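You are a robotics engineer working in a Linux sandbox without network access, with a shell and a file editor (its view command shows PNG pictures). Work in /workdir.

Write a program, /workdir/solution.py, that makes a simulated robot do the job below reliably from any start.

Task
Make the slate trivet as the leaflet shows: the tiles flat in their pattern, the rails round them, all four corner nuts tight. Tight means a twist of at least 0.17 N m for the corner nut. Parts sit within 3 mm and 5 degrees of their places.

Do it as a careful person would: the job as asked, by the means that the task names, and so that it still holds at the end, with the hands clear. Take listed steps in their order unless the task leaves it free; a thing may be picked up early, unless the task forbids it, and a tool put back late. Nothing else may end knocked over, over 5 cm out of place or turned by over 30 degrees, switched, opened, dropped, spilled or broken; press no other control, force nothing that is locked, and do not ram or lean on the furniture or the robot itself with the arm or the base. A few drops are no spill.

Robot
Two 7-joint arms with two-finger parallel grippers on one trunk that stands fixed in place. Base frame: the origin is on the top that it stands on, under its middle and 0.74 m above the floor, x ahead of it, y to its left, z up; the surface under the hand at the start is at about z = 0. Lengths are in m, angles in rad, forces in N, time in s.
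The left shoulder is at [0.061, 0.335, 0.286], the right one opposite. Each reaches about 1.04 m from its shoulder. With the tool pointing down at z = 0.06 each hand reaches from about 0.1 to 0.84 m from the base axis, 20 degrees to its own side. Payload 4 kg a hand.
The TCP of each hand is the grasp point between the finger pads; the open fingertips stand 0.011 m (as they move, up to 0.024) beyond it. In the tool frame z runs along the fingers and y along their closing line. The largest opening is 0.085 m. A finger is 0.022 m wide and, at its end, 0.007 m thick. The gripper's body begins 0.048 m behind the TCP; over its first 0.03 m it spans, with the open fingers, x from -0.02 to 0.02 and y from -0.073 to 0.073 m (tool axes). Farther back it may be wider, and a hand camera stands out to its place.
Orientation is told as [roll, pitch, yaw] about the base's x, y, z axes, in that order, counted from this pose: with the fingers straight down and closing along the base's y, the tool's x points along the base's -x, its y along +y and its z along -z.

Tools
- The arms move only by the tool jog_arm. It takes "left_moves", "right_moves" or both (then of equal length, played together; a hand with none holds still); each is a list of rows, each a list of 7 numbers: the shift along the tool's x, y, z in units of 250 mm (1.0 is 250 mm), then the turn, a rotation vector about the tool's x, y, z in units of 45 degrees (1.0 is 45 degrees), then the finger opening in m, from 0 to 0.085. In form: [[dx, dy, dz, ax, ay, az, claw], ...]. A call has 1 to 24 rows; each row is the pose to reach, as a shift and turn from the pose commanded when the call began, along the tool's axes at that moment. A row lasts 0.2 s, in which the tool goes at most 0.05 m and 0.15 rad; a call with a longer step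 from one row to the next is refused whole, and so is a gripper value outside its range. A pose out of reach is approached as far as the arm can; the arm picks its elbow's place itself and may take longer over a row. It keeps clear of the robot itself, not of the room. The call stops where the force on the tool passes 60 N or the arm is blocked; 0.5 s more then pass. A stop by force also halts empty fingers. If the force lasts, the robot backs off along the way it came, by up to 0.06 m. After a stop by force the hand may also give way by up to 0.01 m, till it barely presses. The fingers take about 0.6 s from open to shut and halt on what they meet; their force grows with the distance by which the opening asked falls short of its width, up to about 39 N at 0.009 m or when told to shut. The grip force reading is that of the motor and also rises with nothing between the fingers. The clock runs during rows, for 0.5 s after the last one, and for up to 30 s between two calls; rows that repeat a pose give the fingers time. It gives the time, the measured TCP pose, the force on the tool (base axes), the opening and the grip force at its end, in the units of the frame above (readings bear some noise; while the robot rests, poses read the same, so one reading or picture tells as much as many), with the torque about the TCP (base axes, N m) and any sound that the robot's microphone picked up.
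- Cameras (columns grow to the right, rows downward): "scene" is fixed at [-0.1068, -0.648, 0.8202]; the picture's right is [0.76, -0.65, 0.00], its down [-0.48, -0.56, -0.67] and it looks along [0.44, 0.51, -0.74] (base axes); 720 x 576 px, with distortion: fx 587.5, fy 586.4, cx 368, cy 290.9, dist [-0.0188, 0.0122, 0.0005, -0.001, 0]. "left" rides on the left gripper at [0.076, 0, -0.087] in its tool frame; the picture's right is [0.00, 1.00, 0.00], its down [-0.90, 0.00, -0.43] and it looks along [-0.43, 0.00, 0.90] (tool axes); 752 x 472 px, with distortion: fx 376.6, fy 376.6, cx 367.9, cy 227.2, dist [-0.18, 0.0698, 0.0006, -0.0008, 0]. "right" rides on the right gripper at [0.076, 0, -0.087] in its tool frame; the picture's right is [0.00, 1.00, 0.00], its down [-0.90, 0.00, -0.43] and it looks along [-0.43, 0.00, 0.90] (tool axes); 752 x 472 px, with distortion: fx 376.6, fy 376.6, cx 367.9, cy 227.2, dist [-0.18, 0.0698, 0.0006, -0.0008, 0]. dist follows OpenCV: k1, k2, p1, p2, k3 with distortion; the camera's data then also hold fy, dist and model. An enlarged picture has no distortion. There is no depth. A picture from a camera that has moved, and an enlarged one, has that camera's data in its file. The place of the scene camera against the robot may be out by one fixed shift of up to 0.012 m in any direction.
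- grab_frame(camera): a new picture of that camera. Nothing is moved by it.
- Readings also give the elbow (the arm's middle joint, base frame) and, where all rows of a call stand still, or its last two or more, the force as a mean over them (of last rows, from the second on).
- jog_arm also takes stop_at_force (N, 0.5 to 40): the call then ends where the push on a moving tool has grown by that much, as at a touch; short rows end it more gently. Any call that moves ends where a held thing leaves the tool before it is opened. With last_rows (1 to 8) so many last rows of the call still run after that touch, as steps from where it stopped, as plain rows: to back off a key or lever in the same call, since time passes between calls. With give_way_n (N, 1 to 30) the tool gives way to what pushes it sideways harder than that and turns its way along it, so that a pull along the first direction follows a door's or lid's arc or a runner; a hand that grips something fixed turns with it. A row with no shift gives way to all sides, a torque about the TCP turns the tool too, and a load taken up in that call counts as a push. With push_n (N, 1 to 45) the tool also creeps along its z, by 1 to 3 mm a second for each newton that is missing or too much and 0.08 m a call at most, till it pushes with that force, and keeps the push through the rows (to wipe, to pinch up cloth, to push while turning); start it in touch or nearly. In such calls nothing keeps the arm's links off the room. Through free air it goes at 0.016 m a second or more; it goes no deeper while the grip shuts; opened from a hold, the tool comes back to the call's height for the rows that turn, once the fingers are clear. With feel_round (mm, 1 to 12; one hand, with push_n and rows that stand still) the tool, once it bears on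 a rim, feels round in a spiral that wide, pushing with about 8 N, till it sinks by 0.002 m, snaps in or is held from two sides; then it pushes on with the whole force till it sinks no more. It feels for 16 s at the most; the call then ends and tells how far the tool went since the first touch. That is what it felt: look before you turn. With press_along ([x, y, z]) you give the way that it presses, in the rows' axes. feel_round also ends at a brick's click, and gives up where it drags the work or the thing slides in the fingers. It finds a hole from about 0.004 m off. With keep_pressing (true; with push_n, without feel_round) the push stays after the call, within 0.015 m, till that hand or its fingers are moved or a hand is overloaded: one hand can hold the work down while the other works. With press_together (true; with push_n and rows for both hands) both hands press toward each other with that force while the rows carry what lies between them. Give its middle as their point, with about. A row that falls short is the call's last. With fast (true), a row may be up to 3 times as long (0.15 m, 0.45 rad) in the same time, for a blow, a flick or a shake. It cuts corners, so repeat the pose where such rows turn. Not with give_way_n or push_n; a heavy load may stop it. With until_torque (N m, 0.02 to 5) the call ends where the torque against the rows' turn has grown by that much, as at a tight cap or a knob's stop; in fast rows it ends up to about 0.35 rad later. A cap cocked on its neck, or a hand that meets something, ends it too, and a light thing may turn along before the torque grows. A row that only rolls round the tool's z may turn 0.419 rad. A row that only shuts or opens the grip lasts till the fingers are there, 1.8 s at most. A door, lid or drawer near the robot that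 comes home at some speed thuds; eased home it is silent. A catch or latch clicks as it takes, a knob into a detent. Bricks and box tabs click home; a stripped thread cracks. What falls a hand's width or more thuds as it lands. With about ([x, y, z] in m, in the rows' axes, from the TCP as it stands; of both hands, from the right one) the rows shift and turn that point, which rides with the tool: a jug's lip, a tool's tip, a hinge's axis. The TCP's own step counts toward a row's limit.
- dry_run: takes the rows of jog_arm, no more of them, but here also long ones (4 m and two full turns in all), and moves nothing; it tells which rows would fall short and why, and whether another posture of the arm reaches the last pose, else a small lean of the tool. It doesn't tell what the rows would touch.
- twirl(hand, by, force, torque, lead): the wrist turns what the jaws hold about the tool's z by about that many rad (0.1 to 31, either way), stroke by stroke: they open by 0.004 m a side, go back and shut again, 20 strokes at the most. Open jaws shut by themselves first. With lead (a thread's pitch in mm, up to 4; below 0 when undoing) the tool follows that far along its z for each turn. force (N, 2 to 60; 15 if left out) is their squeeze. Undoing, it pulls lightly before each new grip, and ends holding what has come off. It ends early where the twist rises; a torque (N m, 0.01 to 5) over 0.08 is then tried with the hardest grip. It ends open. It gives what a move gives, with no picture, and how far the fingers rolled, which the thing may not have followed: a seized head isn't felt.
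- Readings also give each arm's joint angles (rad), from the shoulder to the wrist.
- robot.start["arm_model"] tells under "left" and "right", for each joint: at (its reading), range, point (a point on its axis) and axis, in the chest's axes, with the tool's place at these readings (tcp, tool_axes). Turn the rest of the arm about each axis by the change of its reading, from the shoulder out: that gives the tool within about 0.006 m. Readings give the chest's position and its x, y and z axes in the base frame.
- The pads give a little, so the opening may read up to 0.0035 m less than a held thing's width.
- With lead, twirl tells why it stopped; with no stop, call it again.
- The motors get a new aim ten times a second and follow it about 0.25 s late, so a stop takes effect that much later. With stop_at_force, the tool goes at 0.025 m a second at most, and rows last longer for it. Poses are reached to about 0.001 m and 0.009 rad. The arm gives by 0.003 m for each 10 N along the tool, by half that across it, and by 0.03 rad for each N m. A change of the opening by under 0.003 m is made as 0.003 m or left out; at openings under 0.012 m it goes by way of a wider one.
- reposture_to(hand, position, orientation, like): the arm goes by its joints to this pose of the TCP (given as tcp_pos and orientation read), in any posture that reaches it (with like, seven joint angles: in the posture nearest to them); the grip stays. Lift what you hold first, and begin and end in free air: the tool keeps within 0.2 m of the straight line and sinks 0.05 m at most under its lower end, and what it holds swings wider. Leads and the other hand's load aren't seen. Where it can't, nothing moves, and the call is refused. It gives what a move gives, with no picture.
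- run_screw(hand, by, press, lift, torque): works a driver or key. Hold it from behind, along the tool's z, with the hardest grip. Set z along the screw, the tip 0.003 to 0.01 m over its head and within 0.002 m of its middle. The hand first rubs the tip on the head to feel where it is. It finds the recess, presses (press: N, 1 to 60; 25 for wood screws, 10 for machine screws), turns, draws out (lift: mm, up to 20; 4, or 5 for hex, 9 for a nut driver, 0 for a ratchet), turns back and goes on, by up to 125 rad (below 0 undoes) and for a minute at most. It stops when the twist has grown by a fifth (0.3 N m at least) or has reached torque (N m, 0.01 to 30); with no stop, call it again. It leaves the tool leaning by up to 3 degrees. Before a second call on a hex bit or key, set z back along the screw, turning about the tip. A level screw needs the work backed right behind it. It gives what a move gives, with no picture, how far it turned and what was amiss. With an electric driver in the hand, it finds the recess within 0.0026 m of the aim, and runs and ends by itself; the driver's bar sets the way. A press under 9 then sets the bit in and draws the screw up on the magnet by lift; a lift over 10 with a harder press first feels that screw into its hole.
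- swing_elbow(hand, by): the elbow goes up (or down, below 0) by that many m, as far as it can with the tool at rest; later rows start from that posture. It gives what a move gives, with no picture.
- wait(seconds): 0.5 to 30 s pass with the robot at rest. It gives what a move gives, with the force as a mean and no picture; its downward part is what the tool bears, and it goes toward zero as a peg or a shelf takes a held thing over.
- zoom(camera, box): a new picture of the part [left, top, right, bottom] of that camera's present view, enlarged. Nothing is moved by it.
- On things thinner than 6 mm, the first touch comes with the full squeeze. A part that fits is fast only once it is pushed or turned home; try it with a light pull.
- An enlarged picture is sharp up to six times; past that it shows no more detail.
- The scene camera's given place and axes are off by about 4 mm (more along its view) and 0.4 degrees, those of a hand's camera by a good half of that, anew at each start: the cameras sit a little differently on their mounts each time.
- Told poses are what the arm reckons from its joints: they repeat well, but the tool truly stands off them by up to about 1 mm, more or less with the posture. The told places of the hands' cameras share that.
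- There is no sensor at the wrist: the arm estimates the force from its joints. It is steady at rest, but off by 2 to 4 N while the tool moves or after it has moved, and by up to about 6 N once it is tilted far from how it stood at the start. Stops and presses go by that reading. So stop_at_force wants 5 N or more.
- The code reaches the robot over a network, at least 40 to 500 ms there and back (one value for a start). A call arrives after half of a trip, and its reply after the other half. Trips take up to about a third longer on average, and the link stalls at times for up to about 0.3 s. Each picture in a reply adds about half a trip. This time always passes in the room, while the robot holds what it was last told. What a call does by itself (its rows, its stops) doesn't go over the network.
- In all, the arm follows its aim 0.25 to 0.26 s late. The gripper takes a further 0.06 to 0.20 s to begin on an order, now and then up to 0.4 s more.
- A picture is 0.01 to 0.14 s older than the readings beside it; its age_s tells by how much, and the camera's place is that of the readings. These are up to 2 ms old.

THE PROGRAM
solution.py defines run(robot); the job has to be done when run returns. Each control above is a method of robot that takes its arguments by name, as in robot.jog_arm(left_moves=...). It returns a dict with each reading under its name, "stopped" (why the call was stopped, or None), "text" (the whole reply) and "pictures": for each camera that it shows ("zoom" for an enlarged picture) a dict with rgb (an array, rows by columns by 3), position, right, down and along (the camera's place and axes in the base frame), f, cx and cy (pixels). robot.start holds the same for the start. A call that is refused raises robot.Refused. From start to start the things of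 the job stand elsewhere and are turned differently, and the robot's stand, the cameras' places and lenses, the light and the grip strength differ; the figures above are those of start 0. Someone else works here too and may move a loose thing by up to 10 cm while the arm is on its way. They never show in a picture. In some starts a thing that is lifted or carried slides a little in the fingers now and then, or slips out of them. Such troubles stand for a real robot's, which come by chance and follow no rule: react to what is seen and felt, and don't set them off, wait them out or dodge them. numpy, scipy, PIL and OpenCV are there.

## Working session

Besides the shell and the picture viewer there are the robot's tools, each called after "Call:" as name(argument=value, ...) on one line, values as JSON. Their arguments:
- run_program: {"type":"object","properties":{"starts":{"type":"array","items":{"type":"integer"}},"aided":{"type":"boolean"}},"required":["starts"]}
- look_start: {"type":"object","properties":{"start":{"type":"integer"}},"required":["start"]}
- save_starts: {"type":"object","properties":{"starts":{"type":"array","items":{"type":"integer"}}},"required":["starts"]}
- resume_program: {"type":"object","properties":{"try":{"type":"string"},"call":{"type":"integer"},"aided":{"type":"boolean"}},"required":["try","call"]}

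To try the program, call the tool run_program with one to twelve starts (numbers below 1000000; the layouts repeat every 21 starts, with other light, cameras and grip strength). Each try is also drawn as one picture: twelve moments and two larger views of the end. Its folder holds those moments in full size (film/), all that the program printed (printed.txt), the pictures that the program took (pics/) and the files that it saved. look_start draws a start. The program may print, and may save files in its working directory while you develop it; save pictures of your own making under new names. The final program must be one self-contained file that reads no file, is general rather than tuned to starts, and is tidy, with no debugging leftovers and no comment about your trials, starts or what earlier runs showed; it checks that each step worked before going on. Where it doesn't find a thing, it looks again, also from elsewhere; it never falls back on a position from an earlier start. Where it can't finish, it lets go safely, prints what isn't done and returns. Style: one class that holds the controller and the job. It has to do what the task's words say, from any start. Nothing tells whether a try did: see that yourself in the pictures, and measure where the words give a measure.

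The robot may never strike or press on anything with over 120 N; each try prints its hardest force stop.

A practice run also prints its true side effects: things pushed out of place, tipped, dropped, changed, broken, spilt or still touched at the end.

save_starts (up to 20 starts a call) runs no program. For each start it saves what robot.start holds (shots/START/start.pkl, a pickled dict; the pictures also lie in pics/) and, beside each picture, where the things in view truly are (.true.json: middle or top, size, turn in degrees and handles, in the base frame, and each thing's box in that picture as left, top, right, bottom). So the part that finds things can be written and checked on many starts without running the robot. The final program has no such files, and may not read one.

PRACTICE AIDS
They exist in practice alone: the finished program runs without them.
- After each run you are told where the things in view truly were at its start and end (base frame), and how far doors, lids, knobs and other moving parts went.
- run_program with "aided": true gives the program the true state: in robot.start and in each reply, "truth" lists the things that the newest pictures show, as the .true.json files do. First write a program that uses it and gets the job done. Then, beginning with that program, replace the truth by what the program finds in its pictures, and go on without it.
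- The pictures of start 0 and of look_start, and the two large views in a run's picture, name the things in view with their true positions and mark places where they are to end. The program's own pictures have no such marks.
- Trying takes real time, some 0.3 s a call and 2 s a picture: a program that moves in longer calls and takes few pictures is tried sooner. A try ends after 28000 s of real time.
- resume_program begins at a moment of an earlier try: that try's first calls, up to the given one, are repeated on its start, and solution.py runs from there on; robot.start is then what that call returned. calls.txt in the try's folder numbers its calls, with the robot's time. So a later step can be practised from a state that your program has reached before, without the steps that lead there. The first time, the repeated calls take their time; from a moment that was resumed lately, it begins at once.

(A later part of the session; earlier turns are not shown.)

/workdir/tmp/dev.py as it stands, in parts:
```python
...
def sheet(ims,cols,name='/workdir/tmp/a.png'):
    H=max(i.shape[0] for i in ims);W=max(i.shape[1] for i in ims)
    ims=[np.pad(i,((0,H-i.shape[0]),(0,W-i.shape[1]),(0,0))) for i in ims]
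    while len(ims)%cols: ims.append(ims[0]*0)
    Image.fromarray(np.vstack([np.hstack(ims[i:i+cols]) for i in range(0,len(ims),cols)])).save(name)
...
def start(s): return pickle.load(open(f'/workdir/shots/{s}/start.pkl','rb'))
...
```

```bash
cd /workdir; cat src/b_vision.py; cat tmp/dev.py; cat tmp/t1.py
```

```text
# ---------------------------------------------------------------- pictures

def make_view(picture, frame=None):
    """A picture with its camera. Its tones are the logs of brightness, red over blue and red over green."""
    if frame is None:
        frame = np.eye(4)
        axes = np.array([picture["right"], picture["down"], picture["along"]], float).T
        frame[:3, :3] = Rotation.from_matrix(axes).as_matrix()
        frame[:3, 3] = picture["position"]
    rgb = np.asarray(picture["rgb"], np.float32)
    logs = np.log(rgb + 12)
    tones = np.dstack([logs.mean(2), logs[..., 0] - logs[..., 2], logs[..., 0] - logs[..., 1]])
    return Item(rgb=rgb, tones=tones, frame=frame, blocked=np.zeros(rgb.shape[:2], np.uint8),
                focal=np.array([picture["f"], picture.get("fy", picture["f"])], float),
                centre=np.array([picture["cx"], picture["cy"]], float),
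                dist=np.array(picture.get("dist", np.zeros(5)), float))


def project(view, points):
    """Pixels of points given in the base frame; what is behind the camera lands far outside."""
    local = (points - view.frame[:3, 3]) @ view.frame[:3, :3]
    depth = np.maximum(local[..., 2], 1e-3)
    x, y = np.clip(local[..., 0] / depth, -4, 4), np.clip(local[..., 1] / depth, -4, 4)
    k1, k2, p1, p2, k3 = view.dist
    rr = x * x + y * y
    held = np.minimum(rr, 2.2)
    radial = 1 + held * (k1 + held * (k2 + held * k3))
    bent = np.stack([x * radial + 2 * p1 * x * y + p2 * (rr + 2 * x * x),
                     y * radial + p1 * (rr + 2 * y * y) + 2 * p2 * x * y], -1)
    return np.where(local[..., 2:] > 1e-3, bent * view.focal + view.centre, -1e4)


def on_level(view, pixels, z):
    """Where the rays through these pixels meet the level z."""
    matrix = np.array([[view.focal[0], 0, view.centre[0]], [0, view.focal[1], view.centre[1]], [0, 0, 1]])
    flat = cv2.undistortPointsIter(np.asarray(pixels, float).reshape(-1, 1, 2), matrix, view.dist, None, None,
                                   (3, 30, 1e-8)).reshape(-1, 2)
    rays = np.c_[flat, np.ones(len(flat))] @ view.frame[:3, :3].T
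    return view.frame[:3, 3] + rays * ((z - view.frame[2, 3]) / np.minimum(rays[:, 2], -1e-3))[:, None]


def in_sight(view, pixels, border=4):
    height, width = view.blocked.shape
    x, y = pixels[..., 0], pixels[..., 1]
    inside = (x >= border) & (x < width - border) & (y >= border) & (y < height - border)
    return inside & (view.blocked[np.clip(y, 0, height - 1).astype(int), np.clip(x, 0, width - 1).astype(int)] == 0)


def sample(image, pixels):
    grid = pixels.reshape(pixels.shape[0], -1, 2).astype(np.float32)
    values = cv2.remap(image, grid, None, cv2.INTER_LINEAR, borderMode=cv2.BORDER_REPLICATE)
    return values.reshape(*pixels.shape[:-1], *image.shape[2:])


def block_out(view, corners, grow=0):
    """Mark the convex hull of these points as hidden."""
    ahead = (corners - view.frame[:3, 3]) @ view.frame[:3, 2] > 0.01
    if ahead.sum() >= 3:
        hull = cv2.convexHull(project(view, corners[ahead]).round().astype(np.int32))
        cv2.fillConvexPoly(view.blocked, hull, 1)
        if grow:
            cv2.polylines(view.blocked, [hull], True, 1, 2 * grow)


def block_fingers(view, tool, opening):
    grow = int(round(view.focal[0] / 110))
    for solid in finger_solids(opening):
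        block_out(view, carry(tool, solid.corners), grow)
    root = tip_length(opening) - 0.036
    for sign in (1, -1):
        links = [(opening / 2 - 0.002, root), (opening / 2 + 0.030, root - 0.002), (0.074, -0.05), (0.0, -0.05)]
        block_out(view, carry(tool, [(x, sign * y, z) for y, z in links for x in (-0.018, 0.018)]), grow)


def visible_edges(view, model, frame, blockers):
    """The pieces of a model's edges that the camera sees, and which of them form its outline."""
    eye = carry(inverse(frame), view.frame[:3, 3])
    edges = model.edges
    sight = unit(eye - edges[:, :3])
    first, second = (sight * edges[:, 7:10]).sum(1), (sight * edges[:, 10:13]).sum(1)
    outline = (first > 0) != (second > 0)
    keep = outline | (np.minimum(first, second) > 0.12)
    keep &= np.abs((sight * edges[:, 3:6]).sum(1)) < 0.9
    for solid in model.solids:
        keep &= ~hides(solid, edges[:, :3], eye, -1e-4)
    for sign in (-1, 1):
        ends = carry(frame, edges[:, :3] + sign * edges[:, 3:6] * edges[:, 6:7])
        keep &= in_sight(view, project(view, ends))
        for solid in blockers:
            keep &= ~hides(solid, ends, view.frame[:3, 3], 0.0004)
    return edges[keep], (outline | (edges[:, 13] != EDGE))[keep]


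STEP = 0.5


def edge_pixels(view, edges, frame):
    """Nine pixels along each piece of edge, and its normal in the picture."""
    spread = np.linspace(-1, 1, 9)[None, :, None]
    pixels = project(view, carry(frame, edges[:, None, :3] + spread * (edges[:, 3:6] * edges[:, 6:7])[:, None]))
    along = unit(pixels[:, -1] - pixels[:, 0])
    return pixels, np.c_[-along[:, 1], along[:, 0]]


def edge_responses(view, edges, pixels, normals, reach):
    """The contrast found across each piece of edge at each offset."""
    pad, count = 6, int(np.ceil(reach / STEP))
    offsets = np.arange(-count - pad, count + pad + 1) * STEP
    spots = pixels[:, None] + offsets[None, :, None, None] * normals[:, None, None]
    profile = sample(view.tones, spots).mean(2) * (1, 1.6, 2.2)
    steps = np.linalg.norm(ndimage.gaussian_filter1d(profile, 1.5, axis=1, order=1), axis=2) * 6
    lines = ndimage.gaussian_filter1d(profile[..., 0], 2.0, axis=1, order=2) * 25
    response = np.where(edges[:, 13:] == LINE, np.maximum(lines, 0), steps) * in_sight(view, spots[:, :, 4], 1)
    return offsets[pad:-pad], response[:, pad:-pad]


def best_match(jacobian, strengths, offsets, slack, finest):
    """The change of pose that lays most edge pieces on found edges, by a search from coarse to fine."""
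    dice, index = np.random.default_rng(0), np.arange(len(jacobian))
    changes = np.vstack([np.zeros(6), dice.normal(size=(1500, 6)) * slack])
    width = max(finest, offsets[-1] / 6)
    while True:
        span = int(np.ceil(1.5 * width / STEP))
        dome = -0.4 * (np.arange(-span, span + 1) * STEP / width) ** 2
        near = ndimage.grey_dilation(strengths, structure=dome[None], mode="constant").clip(0)
        near[:, [0, -1]] = 0
        bins = np.clip((changes @ jacobian.T - offsets[0]) / STEP + 0.5, 0, len(offsets) - 1).astype(int)
        score = near[index, bins].sum(1) - 0.15 * ((changes / slack) ** 2).sum(1)
        changes = changes[np.argsort(-score)[:50]]
        if width <= finest:
            return changes[0]
        scaled = jacobian * slack / (0.6 * width)
        spread = np.linalg.cholesky(np.linalg.inv(scaled.T @ scaled / len(scaled) + 4 * np.eye(6)))
        changes = np.vstack([changes, changes.repeat(30, 0) + dice.normal(size=(1500, 6)) @ spread.T * slack])
        width = max(finest, 0.6 * width)


def fit(view, model, frame, slack, blockers=()):
    """Fit a model to the edges of a picture.

    slack gives, for each shift and turn in the model's own axes, how far the guess may be out.
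    The result holds the pose, the share of the outline that was found, and the pose's uncertainty.
    """
    slack, start = np.maximum(np.array(slack, float), 1e-7), frame
    finest = max(0.7, 0.00025 * view.focal[0] / np.linalg.norm(frame[:3, 3] - view.frame[:3, 3]))
    for stage, leeway in enumerate((slack, slack / 4, slack * 0)):
        edges, outline = visible_edges(view, model, frame, blockers)
        if outline.sum() < 4:
            return Item(frame=start, share=0.0, seen=0, doubt=slack)
        pixels, normals = edge_pixels(view, edges, frame)
        nudges = [project(view, carry(frame @ screw(1e-5 * axis), edges[:, :3])) for axis in np.eye(6)]
        jacobian = np.stack([((nudged - pixels[:, 4]) * normals).sum(1) / 1e-5 for nudged in nudges], 1)
        reach = min(70, 2.2 * np.linalg.norm(jacobian * leeway, axis=1).max() + 3 * finest)
        offsets, response = edge_responses(view, edges, pixels, normals, reach)
        peaks = np.where(response >= ndimage.maximum_filter1d(response, 3), response, 0)
        strengths = peaks ** 2 / (peaks ** 2 + 0.1 ** 2) * np.where(outline, 1.0, 0.4)[:, None]
        if stage < 2:
            frame = frame @ screw(best_match(jacobian, strengths, offsets, leeway, finest))
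    drift, change, index = unscrew(inverse(start) @ frame), np.zeros(6), np.arange(len(edges))
    for _ in range(6):
        nearness = np.exp(-0.5 * ((offsets - (jacobian @ change)[:, None]) / finest) ** 2)
        best = np.clip((strengths * nearness).argmax(1), 1, len(offsets) - 2)
        before, peak, after = (response[index, best + k] for k in (-1, 0, 1))
        found = offsets[best] + STEP * np.clip(0.5 * (before - after) / np.minimum(before - 2 * peak + after, -1e-6), -1, 1)
        miss = (found - jacobian @ change) / finest
        weight = strengths[index, best] / (1 + miss ** 2) ** 2 / finest ** 2
        normal = jacobian.T @ (weight[:, None] * jacobian) + np.diag(1 / slack ** 2)
        change = np.linalg.solve(normal, jacobian.T @ (weight * found) - drift / slack ** 2)
    good = (np.abs(miss) < 1.6) & (peaks[index, best] > 0.06)
    return Item(frame=frame @ screw(change), share=good[outline].mean(), seen=int(outline.sum()), edges=edges,
                good=good, outline=outline, normals=normals, pixels=pixels[:, 4] + normals * found[:, None],
                doubt=np.sqrt(np.diag(np.linalg.inv(normal))))
import sys,pickle,json,time,glob,os
from PIL import Image
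for f in sorted(glob.glob('/workdir/src/[a-c]_*.py')): exec(compile(open(f).read(),f,'exec'))
np.set_printoptions(precision=4,suppress=True,linewidth=200)
def ld(run,n): return pickle.load(open(f'/workdir/runs/{run}/{n}.pkl','rb'))
def tool_of(d,h):
    T=np.eye(4);T[:3,:3]=Rotation.from_euler('xyz',d[h+'_orientation']).as_matrix();T=T@TOOL_DOWN;T[:3,3]=d[h+'_tcp_pos'];return T
MOUNT0=np.eye(4);MOUNT0[:3,:3]=Rotation.from_matrix(np.array([[0,1,0],[-.9026,0,-.4305],[-.4305,0,.9026]]).T).as_matrix();MOUNT0[:3,3]=[.076,0,-.087]
def hview(p,mount=MOUNT0,h=None):
    h=h or p.get('hand','left');T=tool_of(p['state'],h);v=make_view(p,T@mount);block_fingers(v,T,p['state'][h+'_opening']);v.tool=T;return v
def draw(view,fits,k=2,crop=None):
    im=view.rgb.copy();im[view.blocked>0]=im[view.blocked>0]*.7+[0,0,70]
    im=cv2.resize(im.clip(0,255).astype(np.uint8),None,fx=k,fy=k,interpolation=cv2.INTER_CUBIC)
    for r in fits:
        if not hasattr(r,'edges'): continue
        for e,g,o in zip(r.edges,r.good,r.outline):
            a,b=(project(view,carry(r.frame,[e[:3]-e[3:6]*e[6]*.6,e[:3]+e[3:6]*e[6]*.6]))+.5)*k-.5
            cv2.line(im,tuple((a*16).round().astype(int)),tuple((b*16).round().astype(int)),((0,255,0) if o else (0,200,255)) if g else (255,0,0),1,cv2.LINE_AA,4)
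    if crop is not None: im=im[crop[1]*k:crop[3]*k,crop[0]*k:crop[2]*k]
    return im
def sheet(ims,cols,name='/workdir/tmp/a.png'):
    H=max(i.shape[0] for i in ims);W=max(i.shape[1] for i in ims)
    ims=[np.pad(i,((0,H-i.shape[0]),(0,W-i.shape[1]),(0,0))) for i in ims]
    while len(ims)%cols: ims.append(ims[0]*0)
    Image.fromarray(np.vstack([np.hstack(ims[i:i+cols]) for i in range(0,len(ims),cols)])).save(name)
def show(T): 
    s=unscrew(T);return '[%.1f %.1f %.1f | %.2f %.2f %.2f]'%(*(s[:3]*1000),*np.degrees(Rotation.from_matrix(T[:3,:3]).as_euler('xyz')))
def tpose(t):
    T=pose(*t['centre'][:2],t['foot_top_z'][0],np.radians(t['yaw']))
    if 'board' in t['name']: return raised(T,BOARD_HEIGHT)
    if 'beige' in t['name']: c=CORNER_MIDDLE-(CORNER_LEG-CORNER_CLIP)/2;return T@pose(c,c)
    return T
def tkind(t):
    w=t['name'].split();return t['name'] if 'rail' in t['name'] else 'nut' if 'nut' in w else w[0]+' '+w[-1]
def start(s): return pickle.load(open(f'/workdir/shots/{s}/start.pkl','rb'))
def truth(s):
    out={}
    for c in ('scene','left','right'):
        j=json.load(open(f'/workdir/shots/{s}/pics/000_{c}.true.json'));j=j if isinstance(j,list) else j['things']
        for t in j: out[(t['name'],*t['centre'])]=t
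    return list(out.values())
exec(open('tmp/dev.py').read())
MARKS=Item(edges=BOARD.edges[BOARD.edges[:,13]==LINE],solids=[])
def calib(views,fits,B):
    def f(x):
        out=[]
        for v,r in zip(views,fits):
            v.frame=v.tool@MOUNT0@screw(x[:6]);Bx=B@pose(x[6],x[7],0,x[8]);X=carry(Bx,r.edges[r.good,:3])
            out.append(((project(v,X)-r.pixels[r.good])*r.normals[r.good]).sum(1)*np.linalg.norm(X-v.frame[:3,3],axis=1)/v.focal[0]*1000)
        return np.concatenate(out)
    r=least_squares(f,np.zeros(9),x_scale=.001);print(r.x*1000,np.std(r.fun));return MOUNT0@screw(r.x[:6]),B@pose(r.x[6],r.x[7],0,r.x[8])
B=pose(.445,-.001,.02,np.radians(-93));M={}
for h,ks in(('left',range(10)),('right',range(10,20))):
    V=[hview(ld('007_start1',f'c{k}')) for k in ks];t=time.time()
    F=[fit(v,MARKS,B,[.005,.005,.005,.02,.02,.02]) for v in V];print(time.time()-t,[round(f.share,2) for f in F])
    M[h],Bf=calib(V,F,B);print(show(Bf))
pickle.dump(M,open('tmp/mount1.pkl','wb'))
ims=[]
for n in ('t','n','f50','f0'):
    p=ld('004_start1',n);v=hview(p,M['left']);R=[]
    for t in p['truth']+[dict(name='nut',centre=[.467,.268],yaw=0,foot_top_z=[0])]:
        m=BOARD if 'board' in t['name'] else KINDS[tkind(t)].shape
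        r=fit(v,m,tpose(t),[.002,.002,.002,0,0,.02]);R.append(r)
        if r.seen: print(n,t['name'],show(inverse(tpose(t))@r.frame),round(r.share,2),r.seen,round(r.contrast,2),r.doubt*1000)
    ims.append(draw(v,R,1))
sheet(ims,2)
```

```bash
cd /workdir; cat lib1.py lib2.py; cat tmp/col.py; cat tmp/t3.py
```

```text
import time, pickle, os
import numpy as np
from scipy.spatial.transform import Rotation as Ro
np.set_printoptions(precision=4,suppress=True,linewidth=200)
R0=np.diag([-1.,1,-1])
def Rz(a): return Ro.from_euler('z',a).as_matrix()
def rv(w): return Ro.from_rotvec(w).as_matrix()
def down(yaw,pitch=0): return Rz(yaw)@Ro.from_euler('y',pitch).as_matrix()@R0
class X:
    def __init__(s,robot):
        s.r=robot; s.st=dict(robot.start)
        if 'left_opening' not in s.st: s.st.update(robot.wait(seconds=.5))
        pass; s.claw={h:s.st[h+'_opening'] if s.st[h+'_opening']<.084 else .085 for h in('left','right')}
        s.model=robot.start.get('arm_model') or pickle.load(open('/workdir/shots/1/start.pkl','rb'))['arm_model']
        s.cmd={h:s.pose(h) for h in s.claw}
        s.sh={h:np.array([*s.model[h]['point'][0][:2],.2857]) for h in s.claw}
    def up(s,r):
        s.st.update({k:v for k,v in r.items() if k!='pictures'}); return r
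    def pose(s,h):
        return np.array(s.st[h+'_tcp_pos']),Ro.from_euler('xyz',s.st[h+'_orientation']).as_matrix()@R0
    def fk(s,h,q):
        m=s.model[h];R=np.eye(3);t=np.array(s.st['chest position'],float);P=[];A=[]
        for a,p,d in zip(np.array(m['axis']),np.array(m['point']),np.array(q)-m['at']):
            P.append(R@p+t);A.append(R@a);Q=rv(a/np.linalg.norm(a)*d);t=t+R@(p-Q@p);R=R@Q
        return np.array(P),np.array(A),R@m['tcp']+t,R@np.array(m['tool_axes']).T
    def az(s,h,p): return np.arctan2(p[1]-s.sh[h][1],p[0]-s.sh[h][0])
    def ik(s,h,p,R):
        sg=np.sign(s.model[h]['axis'][0][2]);W=p-.31*R[:,2];az=s.az(h,W);psi=(np.arctan2(R[1,1],R[0,1])-np.pi/2-az)%(2*np.pi)
        q=np.array([sg*az,.6,0,1.5,0,1.,-sg*(np.pi-psi)]);free=[0,1,3,4,5,6]
        for i in range(30):
            P,A,t,Q=s.fk(h,q);e=np.r_[p-t,.3*Ro.from_matrix(R@Q.T).as_rotvec()]
            J=np.c_[np.cross(A,t-P),.3*A].T[:,free];q[free]+=np.clip(np.linalg.solve(J.T@J+1e-4*np.eye(6),J.T@e),-.4,.4)
        return q,np.abs(e).max()
    def repo(s,h,p,R):
        p=np.array(p,float);q,e=s.ik(h,p,R)
        r=s.up(s.r.reposture_to(hand=h,position=p.tolist(),orientation=Ro.from_matrix(R@R0.T).as_euler('xyz').tolist(),like=q.tolist()));s.cmd[h]=p,R
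        print('repo',h,q,e,s.st[h+'_joint angles'],s.st['clock']);return r
    def state(s,h,p,R):
        z=R[:,2];ax=np.cross([0,0,-1.],z);n=np.linalg.norm(ax);w=ax/max(n,1e-12)*np.arctan2(n,-z[2]);Q=rv(-w)@R
        return np.r_[p,(np.arctan2(Q[1,1],Q[0,1])-np.pi/2-s.az(h,p))%(2*np.pi),w[:2]]
    def unstate(s,h,x): return x[:3],rv([x[4],x[5],0])@down(x[3]+s.az(h,x))
    def rows(s,h,poses,**kw):
        for i in range(0,len(poses),24):
            p0,Ra=s.cmd[h];ch=poses[i:i+24]
            rows=[[*(Ra.T@(p-p0)/.25),*(Ro.from_matrix(Ra.T@R).as_rotvec()/(np.pi/4)),s.claw[h]] for p,R in ch]
            r=s.up(s.r.jog_arm(**{h+'_moves':[[float(x) for x in r] for r in rows]},**kw));s.cmd[h]=ch[-1]
            e=s.err(h)
            if r['stopped'] or np.abs(e[0]).max()>2.5 or np.abs(e[1]).max()>20:
                print('  RESYNC',r['stopped'],*e,[l for l in r['text'].split('\n') if not l.startswith(('left_','right_','chest','clock'))]);s.cmd[h]=s.pose(h);break
        return r
    def go(s,h,p=None,R=None,claw=None,step=.045,hold=0,**kw):
        p0,Ra=s.cmd[h];p=p0 if p is None else np.array(p,float);R=Ra if R is None else R
        if claw is not None: s.claw[h]=claw
        a,b=s.state(h,p0,Ra),s.state(h,p,R);n=1
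        while True:
            ps=[s.unstate(h,a+(b-a)*k/n) for k in range(n+1)]
            if all(np.linalg.norm(u[0]-v[0])<=step+1e-9 and Ro.from_matrix(u[1].T@v[1]).magnitude()<.145 for u,v in zip(ps,ps[1:])):break
            n+=1
        return s.rows(h,ps[1:]+[ps[-1]]*hold,**kw)
    def err(s,h):
        p,R=s.cmd[h];p0,Ra=s.pose(h); return np.round((p0-p)*1000,1),np.round(Ro.from_matrix(Ra@R.T).as_rotvec()*1000,1)
    def pic(s,h,name,box=None):
        r=s.r.zoom(camera=h,box=box) if box is not None else s.r.grab_frame(camera=h)
        p=r['pictures']['zoom' if box is not None else h]
        p['state']={k:v for k,v in s.st.items() if k not in('pictures','text')};p['hand']=h;p['cmd']=s.cmd.get(h)
        p['truth']=r.get('truth')
        pickle.dump(p,open(f'{name}.pkl','wb')); return p
    def show(s,h,tag=''):
        t=s.st; print(tag,'t',t['clock'],t[h+'_tcp_pos'],*s.err(h),'F',t[h+'_ft_force'],'T',t[h+'_torque'],'open',t[h+'_opening'],t[h+'_grip_force'],'q',t[h+'_joint angles'],t['stopped'] or '')
exec(open('/workdir/lib1.py').read())
exec(open('/workdir/tmp/dev.py').read())
M=pickle.load(open('/workdir/tmp/mount1.pkl','rb'))
B=pose(.4445,-.0009,.02,np.radians(-93))
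TR=json.load(open('/workdir/shots/1/pics/000_scene.true.json'));TR=TR if isinstance(TR,list) else TR['things']
class Y(X):
    def T(s,h): return tool_of(s.st,h)
    def to(s,h,T,**kw): return s.go(h,T[:3,3],T[:3,:3],**kw)
    def view(s,h,name,box=None):
        p=s.pic(h,name,box);return hview(p,M[h],h)
    def find(s,h,name,model,guess,slack=(.004,.004,0,0,0,.05),blockers=()):
        v=s.view(h,name);r=fit(v,model,guess,slack,blockers)
        print('find',name,show(r.frame),'d',show(inverse(guess)@r.frame),round(r.share,2),r.seen,r.doubt*1000)
        Image.fromarray(draw(v,[r],2)).save(name+'.png');return r.frame
    def text(s,r): print('   ',[l for l in r['text'].split('\n') if not l.startswith(('left_','right_','chest','clock','left joints','right joints'))])
def grip(x,y,tip,opening,yaw): return pose(x,y,tip+tip_length(opening),yaw)@TOOL_DOWN
def settle(x,h,T,tag='',n=3,gain=1.):
    out=[]
    for k in range(n+1):
        e=(x.T(h)[:3,3]-T[:3,3]);out.append((e*1000).round(1).tolist())
        if np.linalg.norm(e[:2])<.0005 or k==n: break
        x.go(h,x.cmd[h][0]-gain*e*[1,1,0])
    print('settle',tag,out)
def best(x,h,name,model,goal):
    v=x.view(h,name);R=[fit(v,model,goal@pose(a,b),(.003,.003,0,0,0,.05)) for a in (-.006,0,.006) for b in (-.006,0,.006,.012)]
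    r=max(R,key=lambda r:r.share);print(name,'err',show(inverse(goal)@r.frame),r.share);Image.fromarray(draw(v,[r],2)).save(name+'.png');return r.frame
exec(open('/workdir/tmp/dev.py').read())
rows={};ims=[]
for s in list(range(20))+[21,22,26,28,36,39]:
    d=start(s)
    for h in HANDS:
        v=make_view(d['pictures'][h]);block_fingers(v,tool_of(d,h),d[h+'_opening'])
        for t in truth(s):
            k='board' if 'board' in t['name'] else tkind(t);m=BOARD if k=='board' else KINDS[k].shape
            T=tpose(t);r=fit(v,m,T,[.004,.004,0,0,0,.02])
            if r.share<.6 or r.seen<12: continue
            sol=m.solids[-1];c=sol.outline.mean(0);P=np.vstack([c+(sol.outline-c)*f for f in(0,.2,.4,.6)]);px=project(v,carry(r.frame,np.c_[P,np.full(len(P),sol.top)]))
            ok=in_sight(v,px)
            if ok.sum()<8: continue
            col=np.median(sample(v.rgb,px[ok][None])[0],0)
            size=np.abs(sol.outline).max()
            ring=project(v,carry(r.frame,np.c_[circle(0,0,size+.04,40),np.full(40,-r.frame[2,3])]));ring=ring[in_sight(v,ring)]
            if len(ring)<10: continue
            tb=sample(v.rgb,ring[None])[0];lum=tb.sum(1);tb=np.median(tb[lum>=np.percentile(lum,50)],0)
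            l=np.log(col+4)-np.log(tb+4);rows.setdefault(k,[]).append([s,l.mean(),l[0]-l[2],l[0]-l[1],*tb])
im=np.full((700,1600,3),255,np.uint8)
C={'board':(200,150,0),'long rail':(120,0,0),'short rail':(120,0,0),'orange tile':(255,100,0),'green tile':(0,160,0),'beige tile':(255,0,255),'grey tile':(0,120,255),'black tile':(0,0,0)}
for k,r in rows.items():
    r=np.array(r);print(k,len(r),*[np.percentile(r[:,i],[0,5,50,95,100]).round(2) for i in(1,2,3)])
    for q in r:
        cv2.circle(im,(int(200+q[2]*400),int(100-q[1]*250)),4,C[k],-1);cv2.circle(im,(int(1000+q[2]*400),int(450-q[3]*400)),4,C[k],-1)
r=np.vstack(list(rows.values()));print(np.percentile(r[:,4:],[0,5,50,95,100],axis=0))
sheet([im],1)
exec(open('tmp/dev.py').read())
M=pickle.load(open('tmp/mount1.pkl','rb'));B=pose(.4445,-.0009,.02,np.radians(-93))
c=FIELD_Y-TILE_INSET-CORNER_MIDDLE;goal=B@pose(c,c,0,np.pi);TR=truth(1)
T=pose(.3815,.3172,0,np.radians(-93.3))
data=[('014_start1',f't{k}',T) for k in range(4)]+[('014_start1','t7',goal),('015_start1','t7',goal),('016_start1','d0',goal),('016_start1','d6',goal),('016_start1','d7',goal@pose(-.04,.016))]
obs=[];ims=[]
for run,n,G in data:
    v=hview(ld(run,n),M['left']);t=time.time();r=fit(v,CORNER,G,(.006,.006,0,0,0,.08));print(n,show(inverse(G)@r.frame),round(r.share,2),round(time.time()-t,3));obs.append((v,r));ims.append(draw(v,[r],1)[:330,100:650])
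v=hview(ld('014_start1','g1'),M['left']);r=fit(v,END,pose(.459,.511,0,np.radians(-56)),(.006,.006,0,0,0,.08));print(show(r.frame),r.share);ims[-1]=draw(v,[r],1)[:330,100:650]
sheet(ims,3)
def f(x):
    out=[]
    for i,(v,r) in enumerate(obs):
        k=r.good&r.outline&(np.abs(r.edges[:,9])>.5);e=r.edges[k];P=e[:,:3].copy();n=e[:,10:13]
        cls=np.where(n[:,0]*n[:,1]>.1,np.where(n[:,0]>0,0,1),np.where(n[:,:2].sum(1)<0,2,3))
        P+=n*x[cls][:,None];j=0 if i<4 else i-3
        X=carry((T if i<4 else r.frame)@pose(x[4+3*j],x[5+3*j],0,x[6+3*j]),P)
        out.append(((project(v,X)-r.pixels[k])*r.normals[k]).sum(1)*np.linalg.norm(X-v.frame[:3,3],axis=1)/v.focal[0]*1000)
    return np.r_[np.concatenate(out),x[2]*1e5]
s=least_squares(f,np.zeros(4+18),x_scale=.001,loss='soft_l1',f_scale=.2);print('hyp apex leg tip',s.x[:4]*1000,np.std(s.fun))
for n,G in (('n1',pose(.4659,.2659)),('n1z',pose(.4659,.2659))):
    v=hview(ld('009_start1',n),M['left'])
    for R in (.012,.0125,.013):
        for H in (.012,.013,.014):
            m=shape([prism(circle(0,0,R,24),0,H)],1,rim(0,0,H,.0034),uprights=False);r=fit(v,m,G,(.002,.002,0,0,0,0));print(n,R,H,show(r.frame),round(r.share,2))
```

View /workdir/tmp/sheet0.png

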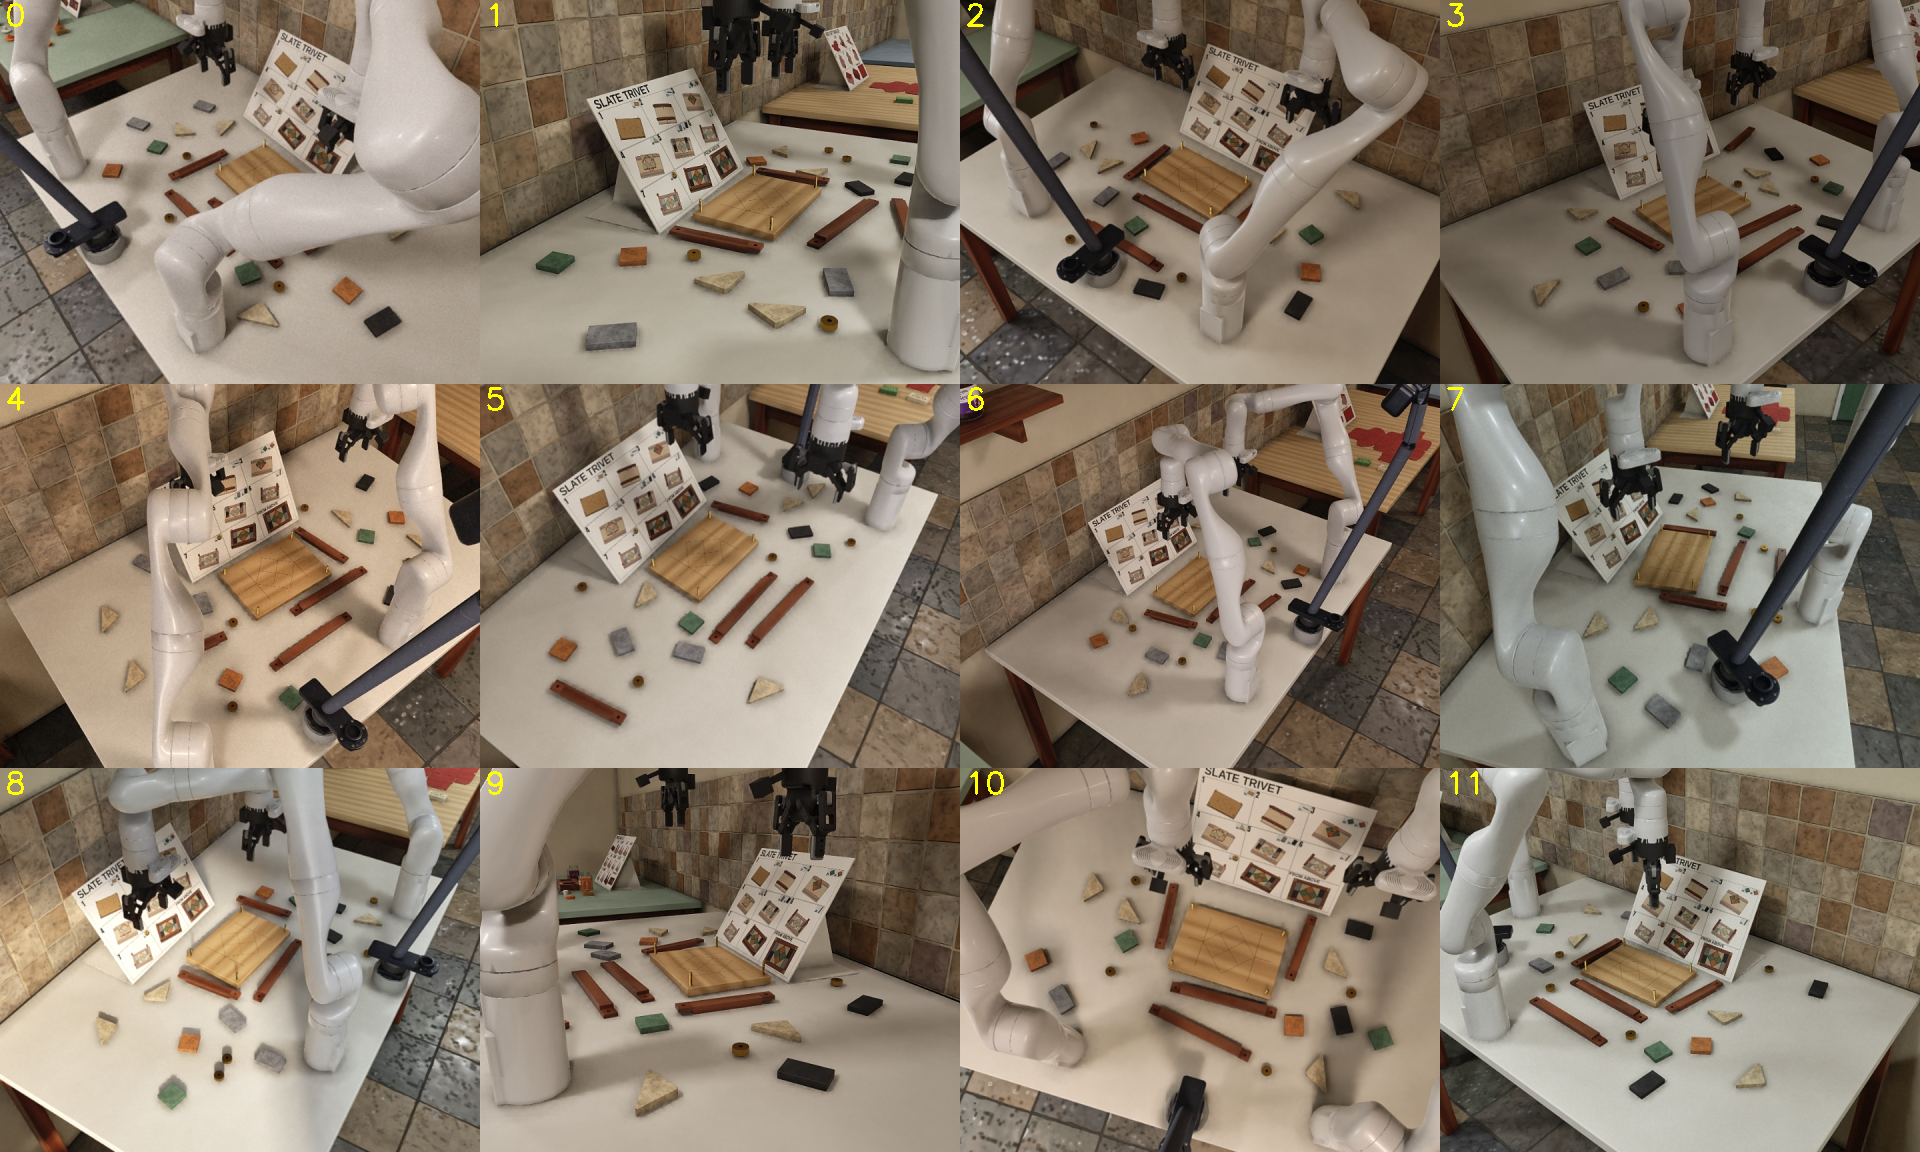

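```bash
cd /workdir; cat tmp/leaf2.py; python -c "
import pickle,numpy as np
np.set_printoptions(precision=4,suppress=True,linewidth=200)
d=pickle.load(open('shots/1/start.pkl','rb'));print(d.keys());print(d['arm_model']);print({k:v for k,v in d['pictures']['left'].items() if k!='rgb'})
print(pickle.load(open('tmp/leaf.pkl','rb')))
"; cat solution.py; cat runs/016_start1/printed.txt | tail -30; ls runs/007_start1 runs/009_start1
```

```text
import sys;sys.path.insert(0,'tmp')
from geo import *
ref=np.array(Image.open('runs/003_start1/pics/001_zoom.png').convert('RGB'))
W,H=.43,.312;S=1000
src=np.float32([[113,126],[457,27],[615,350],[344,558]]);dst=np.float32([[0,0],[W*S,0],[W*S,H*S],[0,H*S]])
T=cv2.warpPerspective(ref,cv2.getPerspectiveTransform(src,dst),(int(W*S),int(H*S)),flags=cv2.INTER_AREA)
sift=cv2.SIFT_create(contrastThreshold=.02)
af=cv2.AffineFeature_create(sift,3)
k0,d0=af.detectAndCompute(cv2.cvtColor(T,cv2.COLOR_RGB2GRAY),None)
from scipy.optimize import least_squares
ims=[];LF={}
for s in list(range(20))+[21,22,26,28,36,39]:
    d=st(s);b=[t for t in truth(s) if t['name']=='trivet board'][0]
    p=d['pictures']['scene']
    g=cv2.resize(cv2.cvtColor(p['rgb'],cv2.COLOR_RGB2GRAY),None,fx=2,fy=2,interpolation=cv2.INTER_CUBIC)
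    k,de=sift.detectAndCompute(g,None)
    m=[a for a,c in cv2.BFMatcher().knnMatch(de,d0,k=2) if a.distance<250]
    A=np.float32([k0[a.trainIdx].pt for a in m]);B=(np.float32([k[a.queryIdx].pt for a in m])-.5)/2
    Hm,inl=cv2.findHomography(A,B,cv2.RANSAC,2.5,maxIters=20000)
    inl=inl.ravel()>0;A=A[inl]/S;B=B[inl]
    def pts(x,A):
        u=np.array([np.cos(x[2]),np.sin(x[2]),0]);v=np.array([-u[1],u[0],0]);up=v*np.sin(x[3])+[0,0,np.cos(x[3])]
        return np.array([x[0],x[1],.003])+np.outer(A[:,0]-W/2,u)+np.outer(H-A[:,1],up)
    a=np.radians(b['yaw']);u=np.array([np.cos(a),np.sin(a)]);v=np.array([-u[1],u[0]]);c=np.array(b['centre'][:2])
    r=least_squares(lambda x:(proj(p,pts(x,A))-B).ravel(),[*(c+.13*v),a,.55],loss='soft_l1')
    x=r.x;LF[s]=x;print(s,b['centre'][:2],b['yaw'],inl.sum(),'leaf in board',round((x[:2]-c)@u,3),round((x[:2]-c)@v,3),round(np.degrees(x[2]-a),1),'tilt',round(np.degrees(x[3]),1),'base',x[:2],round(np.degrees(x[2]),1),round(r.cost,1))
    gx,gy=np.meshgrid(np.linspace(.12,W,310),np.linspace(.2,H,112))
    px=proj(p,pts(x,np.c_[gx.ravel(),gy.ravel()])).astype(np.float32).reshape(112,310,2)
    im=cv2.remap(p['rgb'],px,None,cv2.INTER_CUBIC);cv2.putText(im,str(s),(2,14),0,.5,(0,0,255),2);ims.append(im)
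while len(ims)%4: ims.append(ims[0]*0)
Image.fromarray(np.vstack([np.hstack(ims[i:i+4]) for i in range(0,len(ims),4)])).save('tmp/a.png')
import pickle;pickle.dump(LF,open('tmp/leaf.pkl','wb'))
dict_keys(['stopped', 'text', 'clock', 'left_tcp_pos', 'left_orientation', 'left_ft_force', 'left_torque', 'left_opening', 'left_grip_force', 'left_joint angles', 'left_elbow', 'right_tcp_pos', 'right_orientation', 'right_ft_force', 'right_torque', 'right_opening', 'right_grip_force', 'right_joint angles', 'right_elbow', 'chest position', 'chest axes', 'pictures', 'arm_model'])
{'left': {'at': [-0.0658, 0.21485, -0.52482, 1.60919, 0.10978, 1.34739, 2.66791], 'range': [[-3.05433, 3.05433], [-2.19911, 2.19911], [-3.05433, 3.05433], [0.03491, 2.53073], [-3.05433, 3.05433], [-2.04204, 2.04204], [-3.05433, 3.05433]], 'point': [[0.06, 0.33, -0.1283], [0.0596, 0.3354, 0.0], [0.104, 0.3447, 0.2056], [0.146, 0.3419, 0.4118], [0.3241, 0.2435, 0.3662], [0.416, 0.1963, 0.3427], [0.4158, 0.1962, 0.1752]], 'axis': [[0.0, 0.0, -1.0], [-0.0658, 0.9978, 0.0], [0.2128, 0.014, 0.977], [0.4316, 0.8957, -0.1069], [0.8678, -0.4446, -0.222], [0.456, 0.89, 0.0], [-0.0005, 0.0002, -1.0]], 'slides': [False, False, False, False, False, False, False], 'tcp': [0.4157, 0.1962, 0.0332], 'tool_axes': [[-1.0, -0.0002, 0.0005], [-0.0002, 1.0, 0.0002], [-0.0005, 0.0002, -1.0]]}, 'right': {'at': [-0.43459, 0.56968, -1.08071, 1.52193, 0.50876, 1.3549, 2.45114], 'range': [[-3.05433, 3.05433], [-2.19911, 2.19911], [-3.05433, 3.05433], [0.03491, 2.53073], [-3.05433, 3.05433], [-2.04204, 2.04204], [-3.05433, 3.05433]], 'point': [[0.06, -0.33, -0.1283], [0.0577, -0.3349, 0.0], [0.158, -0.3884, 0.1772], [0.2579, -0.4315, 0.3574], [0.412, -0.2973, 0.3161], [0.4918, -0.2313, 0.2936], [0.4919, -0.231, 0.1262]], 'axis': [[0.0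, 0.0, 1.0], [0.4211, 0.907, 0.0], [-0.4892, 0.2271, -0.8421], [-0.4756, 0.7398, 0.4759], [-0.7541, -0.6215, 0.2125], [-0.636, 0.7717, -0.0001], [-0.0015, -0.0011, 1.0]], 'slides': [False, False, False, False, False, False, False], 'tcp': [0.4921, -0.2308, -0.0159], 'tool_axes': [[-1.0, 0.0012, -0.0015], [0.0012, 1.0, 0.0011], [0.0015, 0.0011, -1.0]]}}
{'position': array([0.3398, 0.1968, 0.4061]), 'right': array([-0.001 ,  1.    ,  0.0013]), 'down': array([0.9029, 0.0004, 0.4299]), 'along': array([ 0.4299,  0.0016, -0.9029]), 'f': 376.6, 'cx': 367.9, 'cy': 227.2, 'fy': 376.6, 'dist': array([-0.18  ,  0.0698,  0.0006, -0.0008,  0.    ]), 'model': 'radial', 'age_s': 0.04}
{0: array([ 0.5935, -0.0177, -1.6264,  0.5239]), 1: array([ 0.5791,  0.0137, -1.5487,  0.5334]), 2: array([ 0.5546,  0.0054, -1.6306,  0.5293]), 3: array([ 0.6208, -0.0751, -1.5691,  0.5823]), 4: array([ 0.5373, -0.1816, -1.5505,  0.4799]), 5: array([ 0.4888, -0.1859,  3.1456,  0.4701]), 6: array([ 0.603 ,  0.0098, -1.5741,  0.4763]), 7: array([ 0.6245, -0.0589, -0.8962,  0.5237]), 8: array([ 0.596 ,  0.1708, -1.5579,  0.461 ]), 9: array([ 0.5854,  0.0751, -1.6143,  0.5593]), 10: array([ 0.593 , -0.0138, -1.6236,  0.4598]), 11: array([ 0.5366, -0.0522, -0.7903,  0.5582]), 12: array([ 0.5578, -0.1702, -1.4876,  0.4445]), 13: array([ 0.5386,  0.0235, -0.8246,  0.5059]), 14: array([ 0.5887, -0.0777, -1.4726,  0.4971]), 15: array([ 0.4639, -0.2142,  3.2071,  0.4853]), 16: array([ 0.5425, -0.1494, -1.5636,  0.486 ]), 17: array([ 0.5773, -0.065 , -1.5211,  0.4598]), 18: array([ 0.5537,  0.0413, -0.755 ,  0.4739]), 19: array([ 0.5852,  0.1417, -1.7279,  0.4504]), 21: array([ 0.588 , -0.0114, -1.5048,  0.6902]), 22: array([ 0.5842,  0.0063, -1.5609,  0.5141]), 26: array([ 0.4877, -0.1831,  3.1539,  0.4478]), 28: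 array([ 0.6001, -0.0549, -0.8442,  0.559 ]), 36: array([ 0.4497, -0.2228,  3.1959,  0.4754]), 39: array([ 0.5601,  0.0232, -0.8003,  0.4898])}
exec(open('/workdir/lib2.py').read())
def run(robot):
    x=Y(robot);h='left';x.claw[h]=.014
    c=FIELD_Y-TILE_INSET-CORNER_MIDDLE;goal=B@pose(c,c,0,np.pi);L=B@pose(c+.04,c-.016,0,np.pi)
    D=pose(-.002,-.002,.012+tip_length(.014),np.pi)@TOOL_DOWN
    x.to(h,raised(L@pose(-.05)@D,.03));L=best(x,h,'d',CORNER,L)
    for k,(g,depth) in enumerate(((goal,.0015),(goal@pose(-.02,.01),.0015),(goal@pose(-.018,.01),.0015),(goal@pose(-.018,.0085),.0015),(goal@pose(-.018,.01,0,.1),.0015),(goal@pose(-.02,.02,0,-.1),.003),(goal,.003),(goal@pose(-.04,.016),.003),(goal@pose(0,-.002),.0015))):
        x.to(h,raised(L@D,.006));x.to(h,raised(L@D,-.004),step=.005,stop_at_force=6);a=x.T(h)
        T=raised(g@inverse(L)@a,-depth);p0,R0_=x.cmd[h];n=int(np.ceil(np.linalg.norm(T[:3,3]-a[:3,3])/.008))+1
        a2=raised(a,-depth);S=unscrew(inverse(a2)@T)
        x.rows(h,[((a2@screw(S*j/n))[:3,3],(a2@screw(S*j/n))[:3,:3]) for j in range(n+1)]);print(' touch',a[2,3],'F',x.st[h+'_ft_force'],'short',show(inverse(T)@x.T(h)),x.st['clock'])
        x.to(h,raised(T,.012));x.to(h,raised(g@pose(-.05)@D,.03));L=best(x,h,f'd{k}',CORNER,g)
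  RESYNC stopped in row 2 (left hand): the force on the tool changed by as much as was asked; the commanded pose now lies on the row's line, as far along as the tool got [0.3 0.3 4.1] [-2.9  1.2 -0.8] ["left joints allow a turn about the tool's z of: [5.934, -1.396]", "stopped in row 2 (left hand): the force on the tool changed by as much as was asked; the commanded pose now lies on the row's line, as far along as the tool got"]
 touch 0.0564 F [1.3, 5.1, 2.6] short [1.5 1.5 -1.6 | -0.17 -0.06 0.29] 93.9
d1 err [2.0 -1.9 -0.0 | -0.00 0.00 -0.41] 1.0
  RESYNC stopped in row 2 (left hand): the force on the tool changed by as much as was asked; the commanded pose now lies on the row's line, as far along as the tool got [0.  0.4 4.1] [ 0.   0.  -6.7] ["left joints allow a turn about the tool's z of: [5.934, -1.396]", "stopped in row 2 (left hand): the force on the tool changed by as much as was asked; the commanded pose now lies on the row's line, as far along as the tool got"]
 touch 0.0564 F [-0.5, 2.4, 3.0] short [-0.1 1.9 -1.4 | -0.11 -0.00 -0.16] 100.0
d2 err [0.1 -1.8 -0.0 | -0.00 0.00 -0.36] 1.0
  RESYNC stopped in row 2 (left hand): the force on the tool changed by as much as was asked; the commanded pose now lies on the row's line, as far along as the tool got [-0.1 -0.4  4. ] [ 2.  -0.1  2.5] ["left joints allow a turn about the tool's z of: [5.934, -1.396]", "stopped in row 2 (left hand): the force on the tool changed by as much as was asked; the commanded pose now lies on the row's line, as far along as the tool got"]
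 touch 0.0563 F [-2.1, 2.2, 5.8] short [0.1 0.4 -1.4 | 0.00 -0.11 -0.04] 106.0
d3 err [0.1 -0.2 -0.0 | -0.00 0.00 -0.42] 1.0
  RESYNC stopped in row 2 (left hand): the force on the tool changed by as much as was asked; the commanded pose now lies on the row's line, as far along as the tool got [0.7 0.1 4.1] [ 2.  -0.1  1.5] ["left joints allow a turn about the tool's z of: [5.934, -1.396]", "stopped in row 2 (left hand): the force on the tool changed by as much as was asked; the commanded pose now lies on the row's line, as far along as the tool got"]
 touch 0.0564 F [2.4, 2.6, 3.5] short [0.1 0.7 -1.6 | -0.23 -0.23 -0.09] 112.2
d4 err [-0.1 -1.8 -0.0 | -0.00 0.00 -5.78] 1.0
  RESYNC stopped in row 2 (left hand): the force on the tool changed by as much as was asked; the commanded pose now lies on the row's line, as far along as the tool got [-0.6 -0.4  4.3] [ 0.  0. -1.] ["left joints allow a turn about the tool's z of: [5.934, -1.396]", "stopped in row 2 (left hand): the force on the tool changed by as much as was asked; the commanded pose now lies on the row's line, as far along as the tool got"]
  RESYNC None [ 1.9 -1.1  2.8] [-9.4 -1.6  3.1] ["left joints allow a turn about the tool's z of: [5.934, -1.571]"]
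 touch 0.0566 F [2.3, 1.7, 4.3] short [-0.8 2.0 -2.8 | -0.17 -0.52 -0.18] 118.4
  RESYNC None [-1.7  2.2 -3. ] [ 5.9 -0.9 -1.9] ["left joints allow a turn about the tool's z of: [5.934, -1.571]"]
d5 err [-0.2 -5.5 -0.0 | -0.00 0.00 3.34] 1.0
  RESYNC stopped in row 2 (left hand): the force on the tool changed by as much as was asked; the commanded pose now lies on the row's line, as far along as the tool got [-0.1 -0.9  4.1] [-1.8  2.2 -3.2] ["left joints allow a turn about the tool's z of: [5.934, -1.396]", "stopped in row 2 (left hand): the force on the tool changed by as much as was asked; the commanded pose now lies on the row's line, as far along as the tool got"]
  RESYNC None [ 0.3 -0.5  3. ] [-2.1 -1.9 -2.7] ["left joints allow a turn about the tool's z of: [5.934, -1.396]"]
 touch 0.0564 F [-1.0, 2.3, 4.6] short [-0.5 0.4 -3.0 | -0.11 -0.11 0.15] 125.3
  RESYNC None [-0.1  0.1 -2.8] [7.  0.6 6.3] ["left joints allow a turn about the tool's z of: [5.934, -1.396]"]
d6 err [-0.8 0.1 -0.0 | -0.00 0.00 -0.95] 0.9459459459459459
  RESYNC stopped in row 2 (left hand): the force on the tool changed by as much as was asked; the commanded pose now lies on the row's line, as far along as the tool got [0.2 0.3 4.2] [-2.   0.1  2.8] ["left joints allow a turn about the tool's z of: [5.934, -1.396]", "stopped in row 2 (left hand): the force on the tool changed by as much as was asked; the commanded pose now lies on the row's line, as far along as the tool got"]
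  RESYNC None [1.  1.4 2.8] [-0.1 -2.  -5.6] ["left joints allow a turn about the tool's z of: [5.934, -1.396]"]
 touch 0.0565 F [1.8, 3.7, 5.4] short [1.5 0.9 -2.8 | -0.11 -0.00 0.32] 132.3
  RESYNC None [-1.  -1.  -2.6] [-0.1 -2.   2.4] ["left joints allow a turn about the tool's z of: [5.934, -1.396]"]
d7 err [1.1 -1.1 -0.0 | -0.00 0.00 -0.68] 1.0
  RESYNC stopped in row 2 (left hand): the force on the tool changed by as much as was asked; the commanded pose now lies on the row's line, as far along as the tool got [ 0.2 -0.7  4.3] [0.4 7.  0. ] ["left joints allow a turn about the tool's z of: [5.934, -1.396]", "stopped in row 2 (left hand): the force on the tool changed by as much as was asked; the commanded pose now lies on the row's line, as far along as the tool got"]
 touch 0.0566 F [0.5, -1.5, 3.3] short [-1.1 -1.4 -1.5 | -0.23 -0.28 0.40] 139.3
d8 err [-1.6 0.8 0.0 | 0.00 -0.00 -0.13] 1.0
runs/007_start1:
c0.pkl
c1.pkl
c10.pkl
c11.pkl
c12.pkl
c13.pkl
c14.pkl
c15.pkl
c16.pkl
c17.pkl
c18.pkl
c19.pkl
c2.pkl
c3.pkl
c4.pkl
c5.pkl
c6.pkl
c7.pkl
c8.pkl
c9.pkl
calls.txt
film
film.png
pics
printed.txt
s0.pkl
solution.py
z1.pkl
z11.pkl
z16.pkl
z6.pkl

runs/009_start1:
calls.txt
film
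film.png
n1.pkl
n1.png
n1z.pkl
n2.pkl
n2.png
n2z.pkl
n3z.pkl
n4z.pkl
n5z.pkl
pics
printed.txt
r1a.pkl
r1a.png
r1b.pkl
r1b.png
r1c.pkl
r1c.png
r1d.pkl
r1e.pkl
r1e.png
r1z.pkl
r2a.pkl
r2a.png
r2b.pkl
r2b.png
r2c.pkl
r2c.png
r2d.pkl
r2e.pkl
r2e.png
r2z.pkl
solution.py
```

```bash
cd /workdir; cat > tmp/v1.py <<'E'
exec(open('tmp/dev.py').read())
ims=[]
for s in [0,1,2,3,4,5,6,7,8,9,10,11,12,13,14,15,16,17,18,19]:
    d=start(s)
    row=[cv2.resize(d['pictures'][c]['rgb'],(320,200),interpolation=cv2.INTER_AREA) for c in ('left','right')]
    im=np.hstack(row);cv2.putText(im,str(s),(2,18),0,.7,(255,255,0),2);ims.append(im)
sheet(ims,3)
E
python tmp/v1.py
```

```text
(no output)
```

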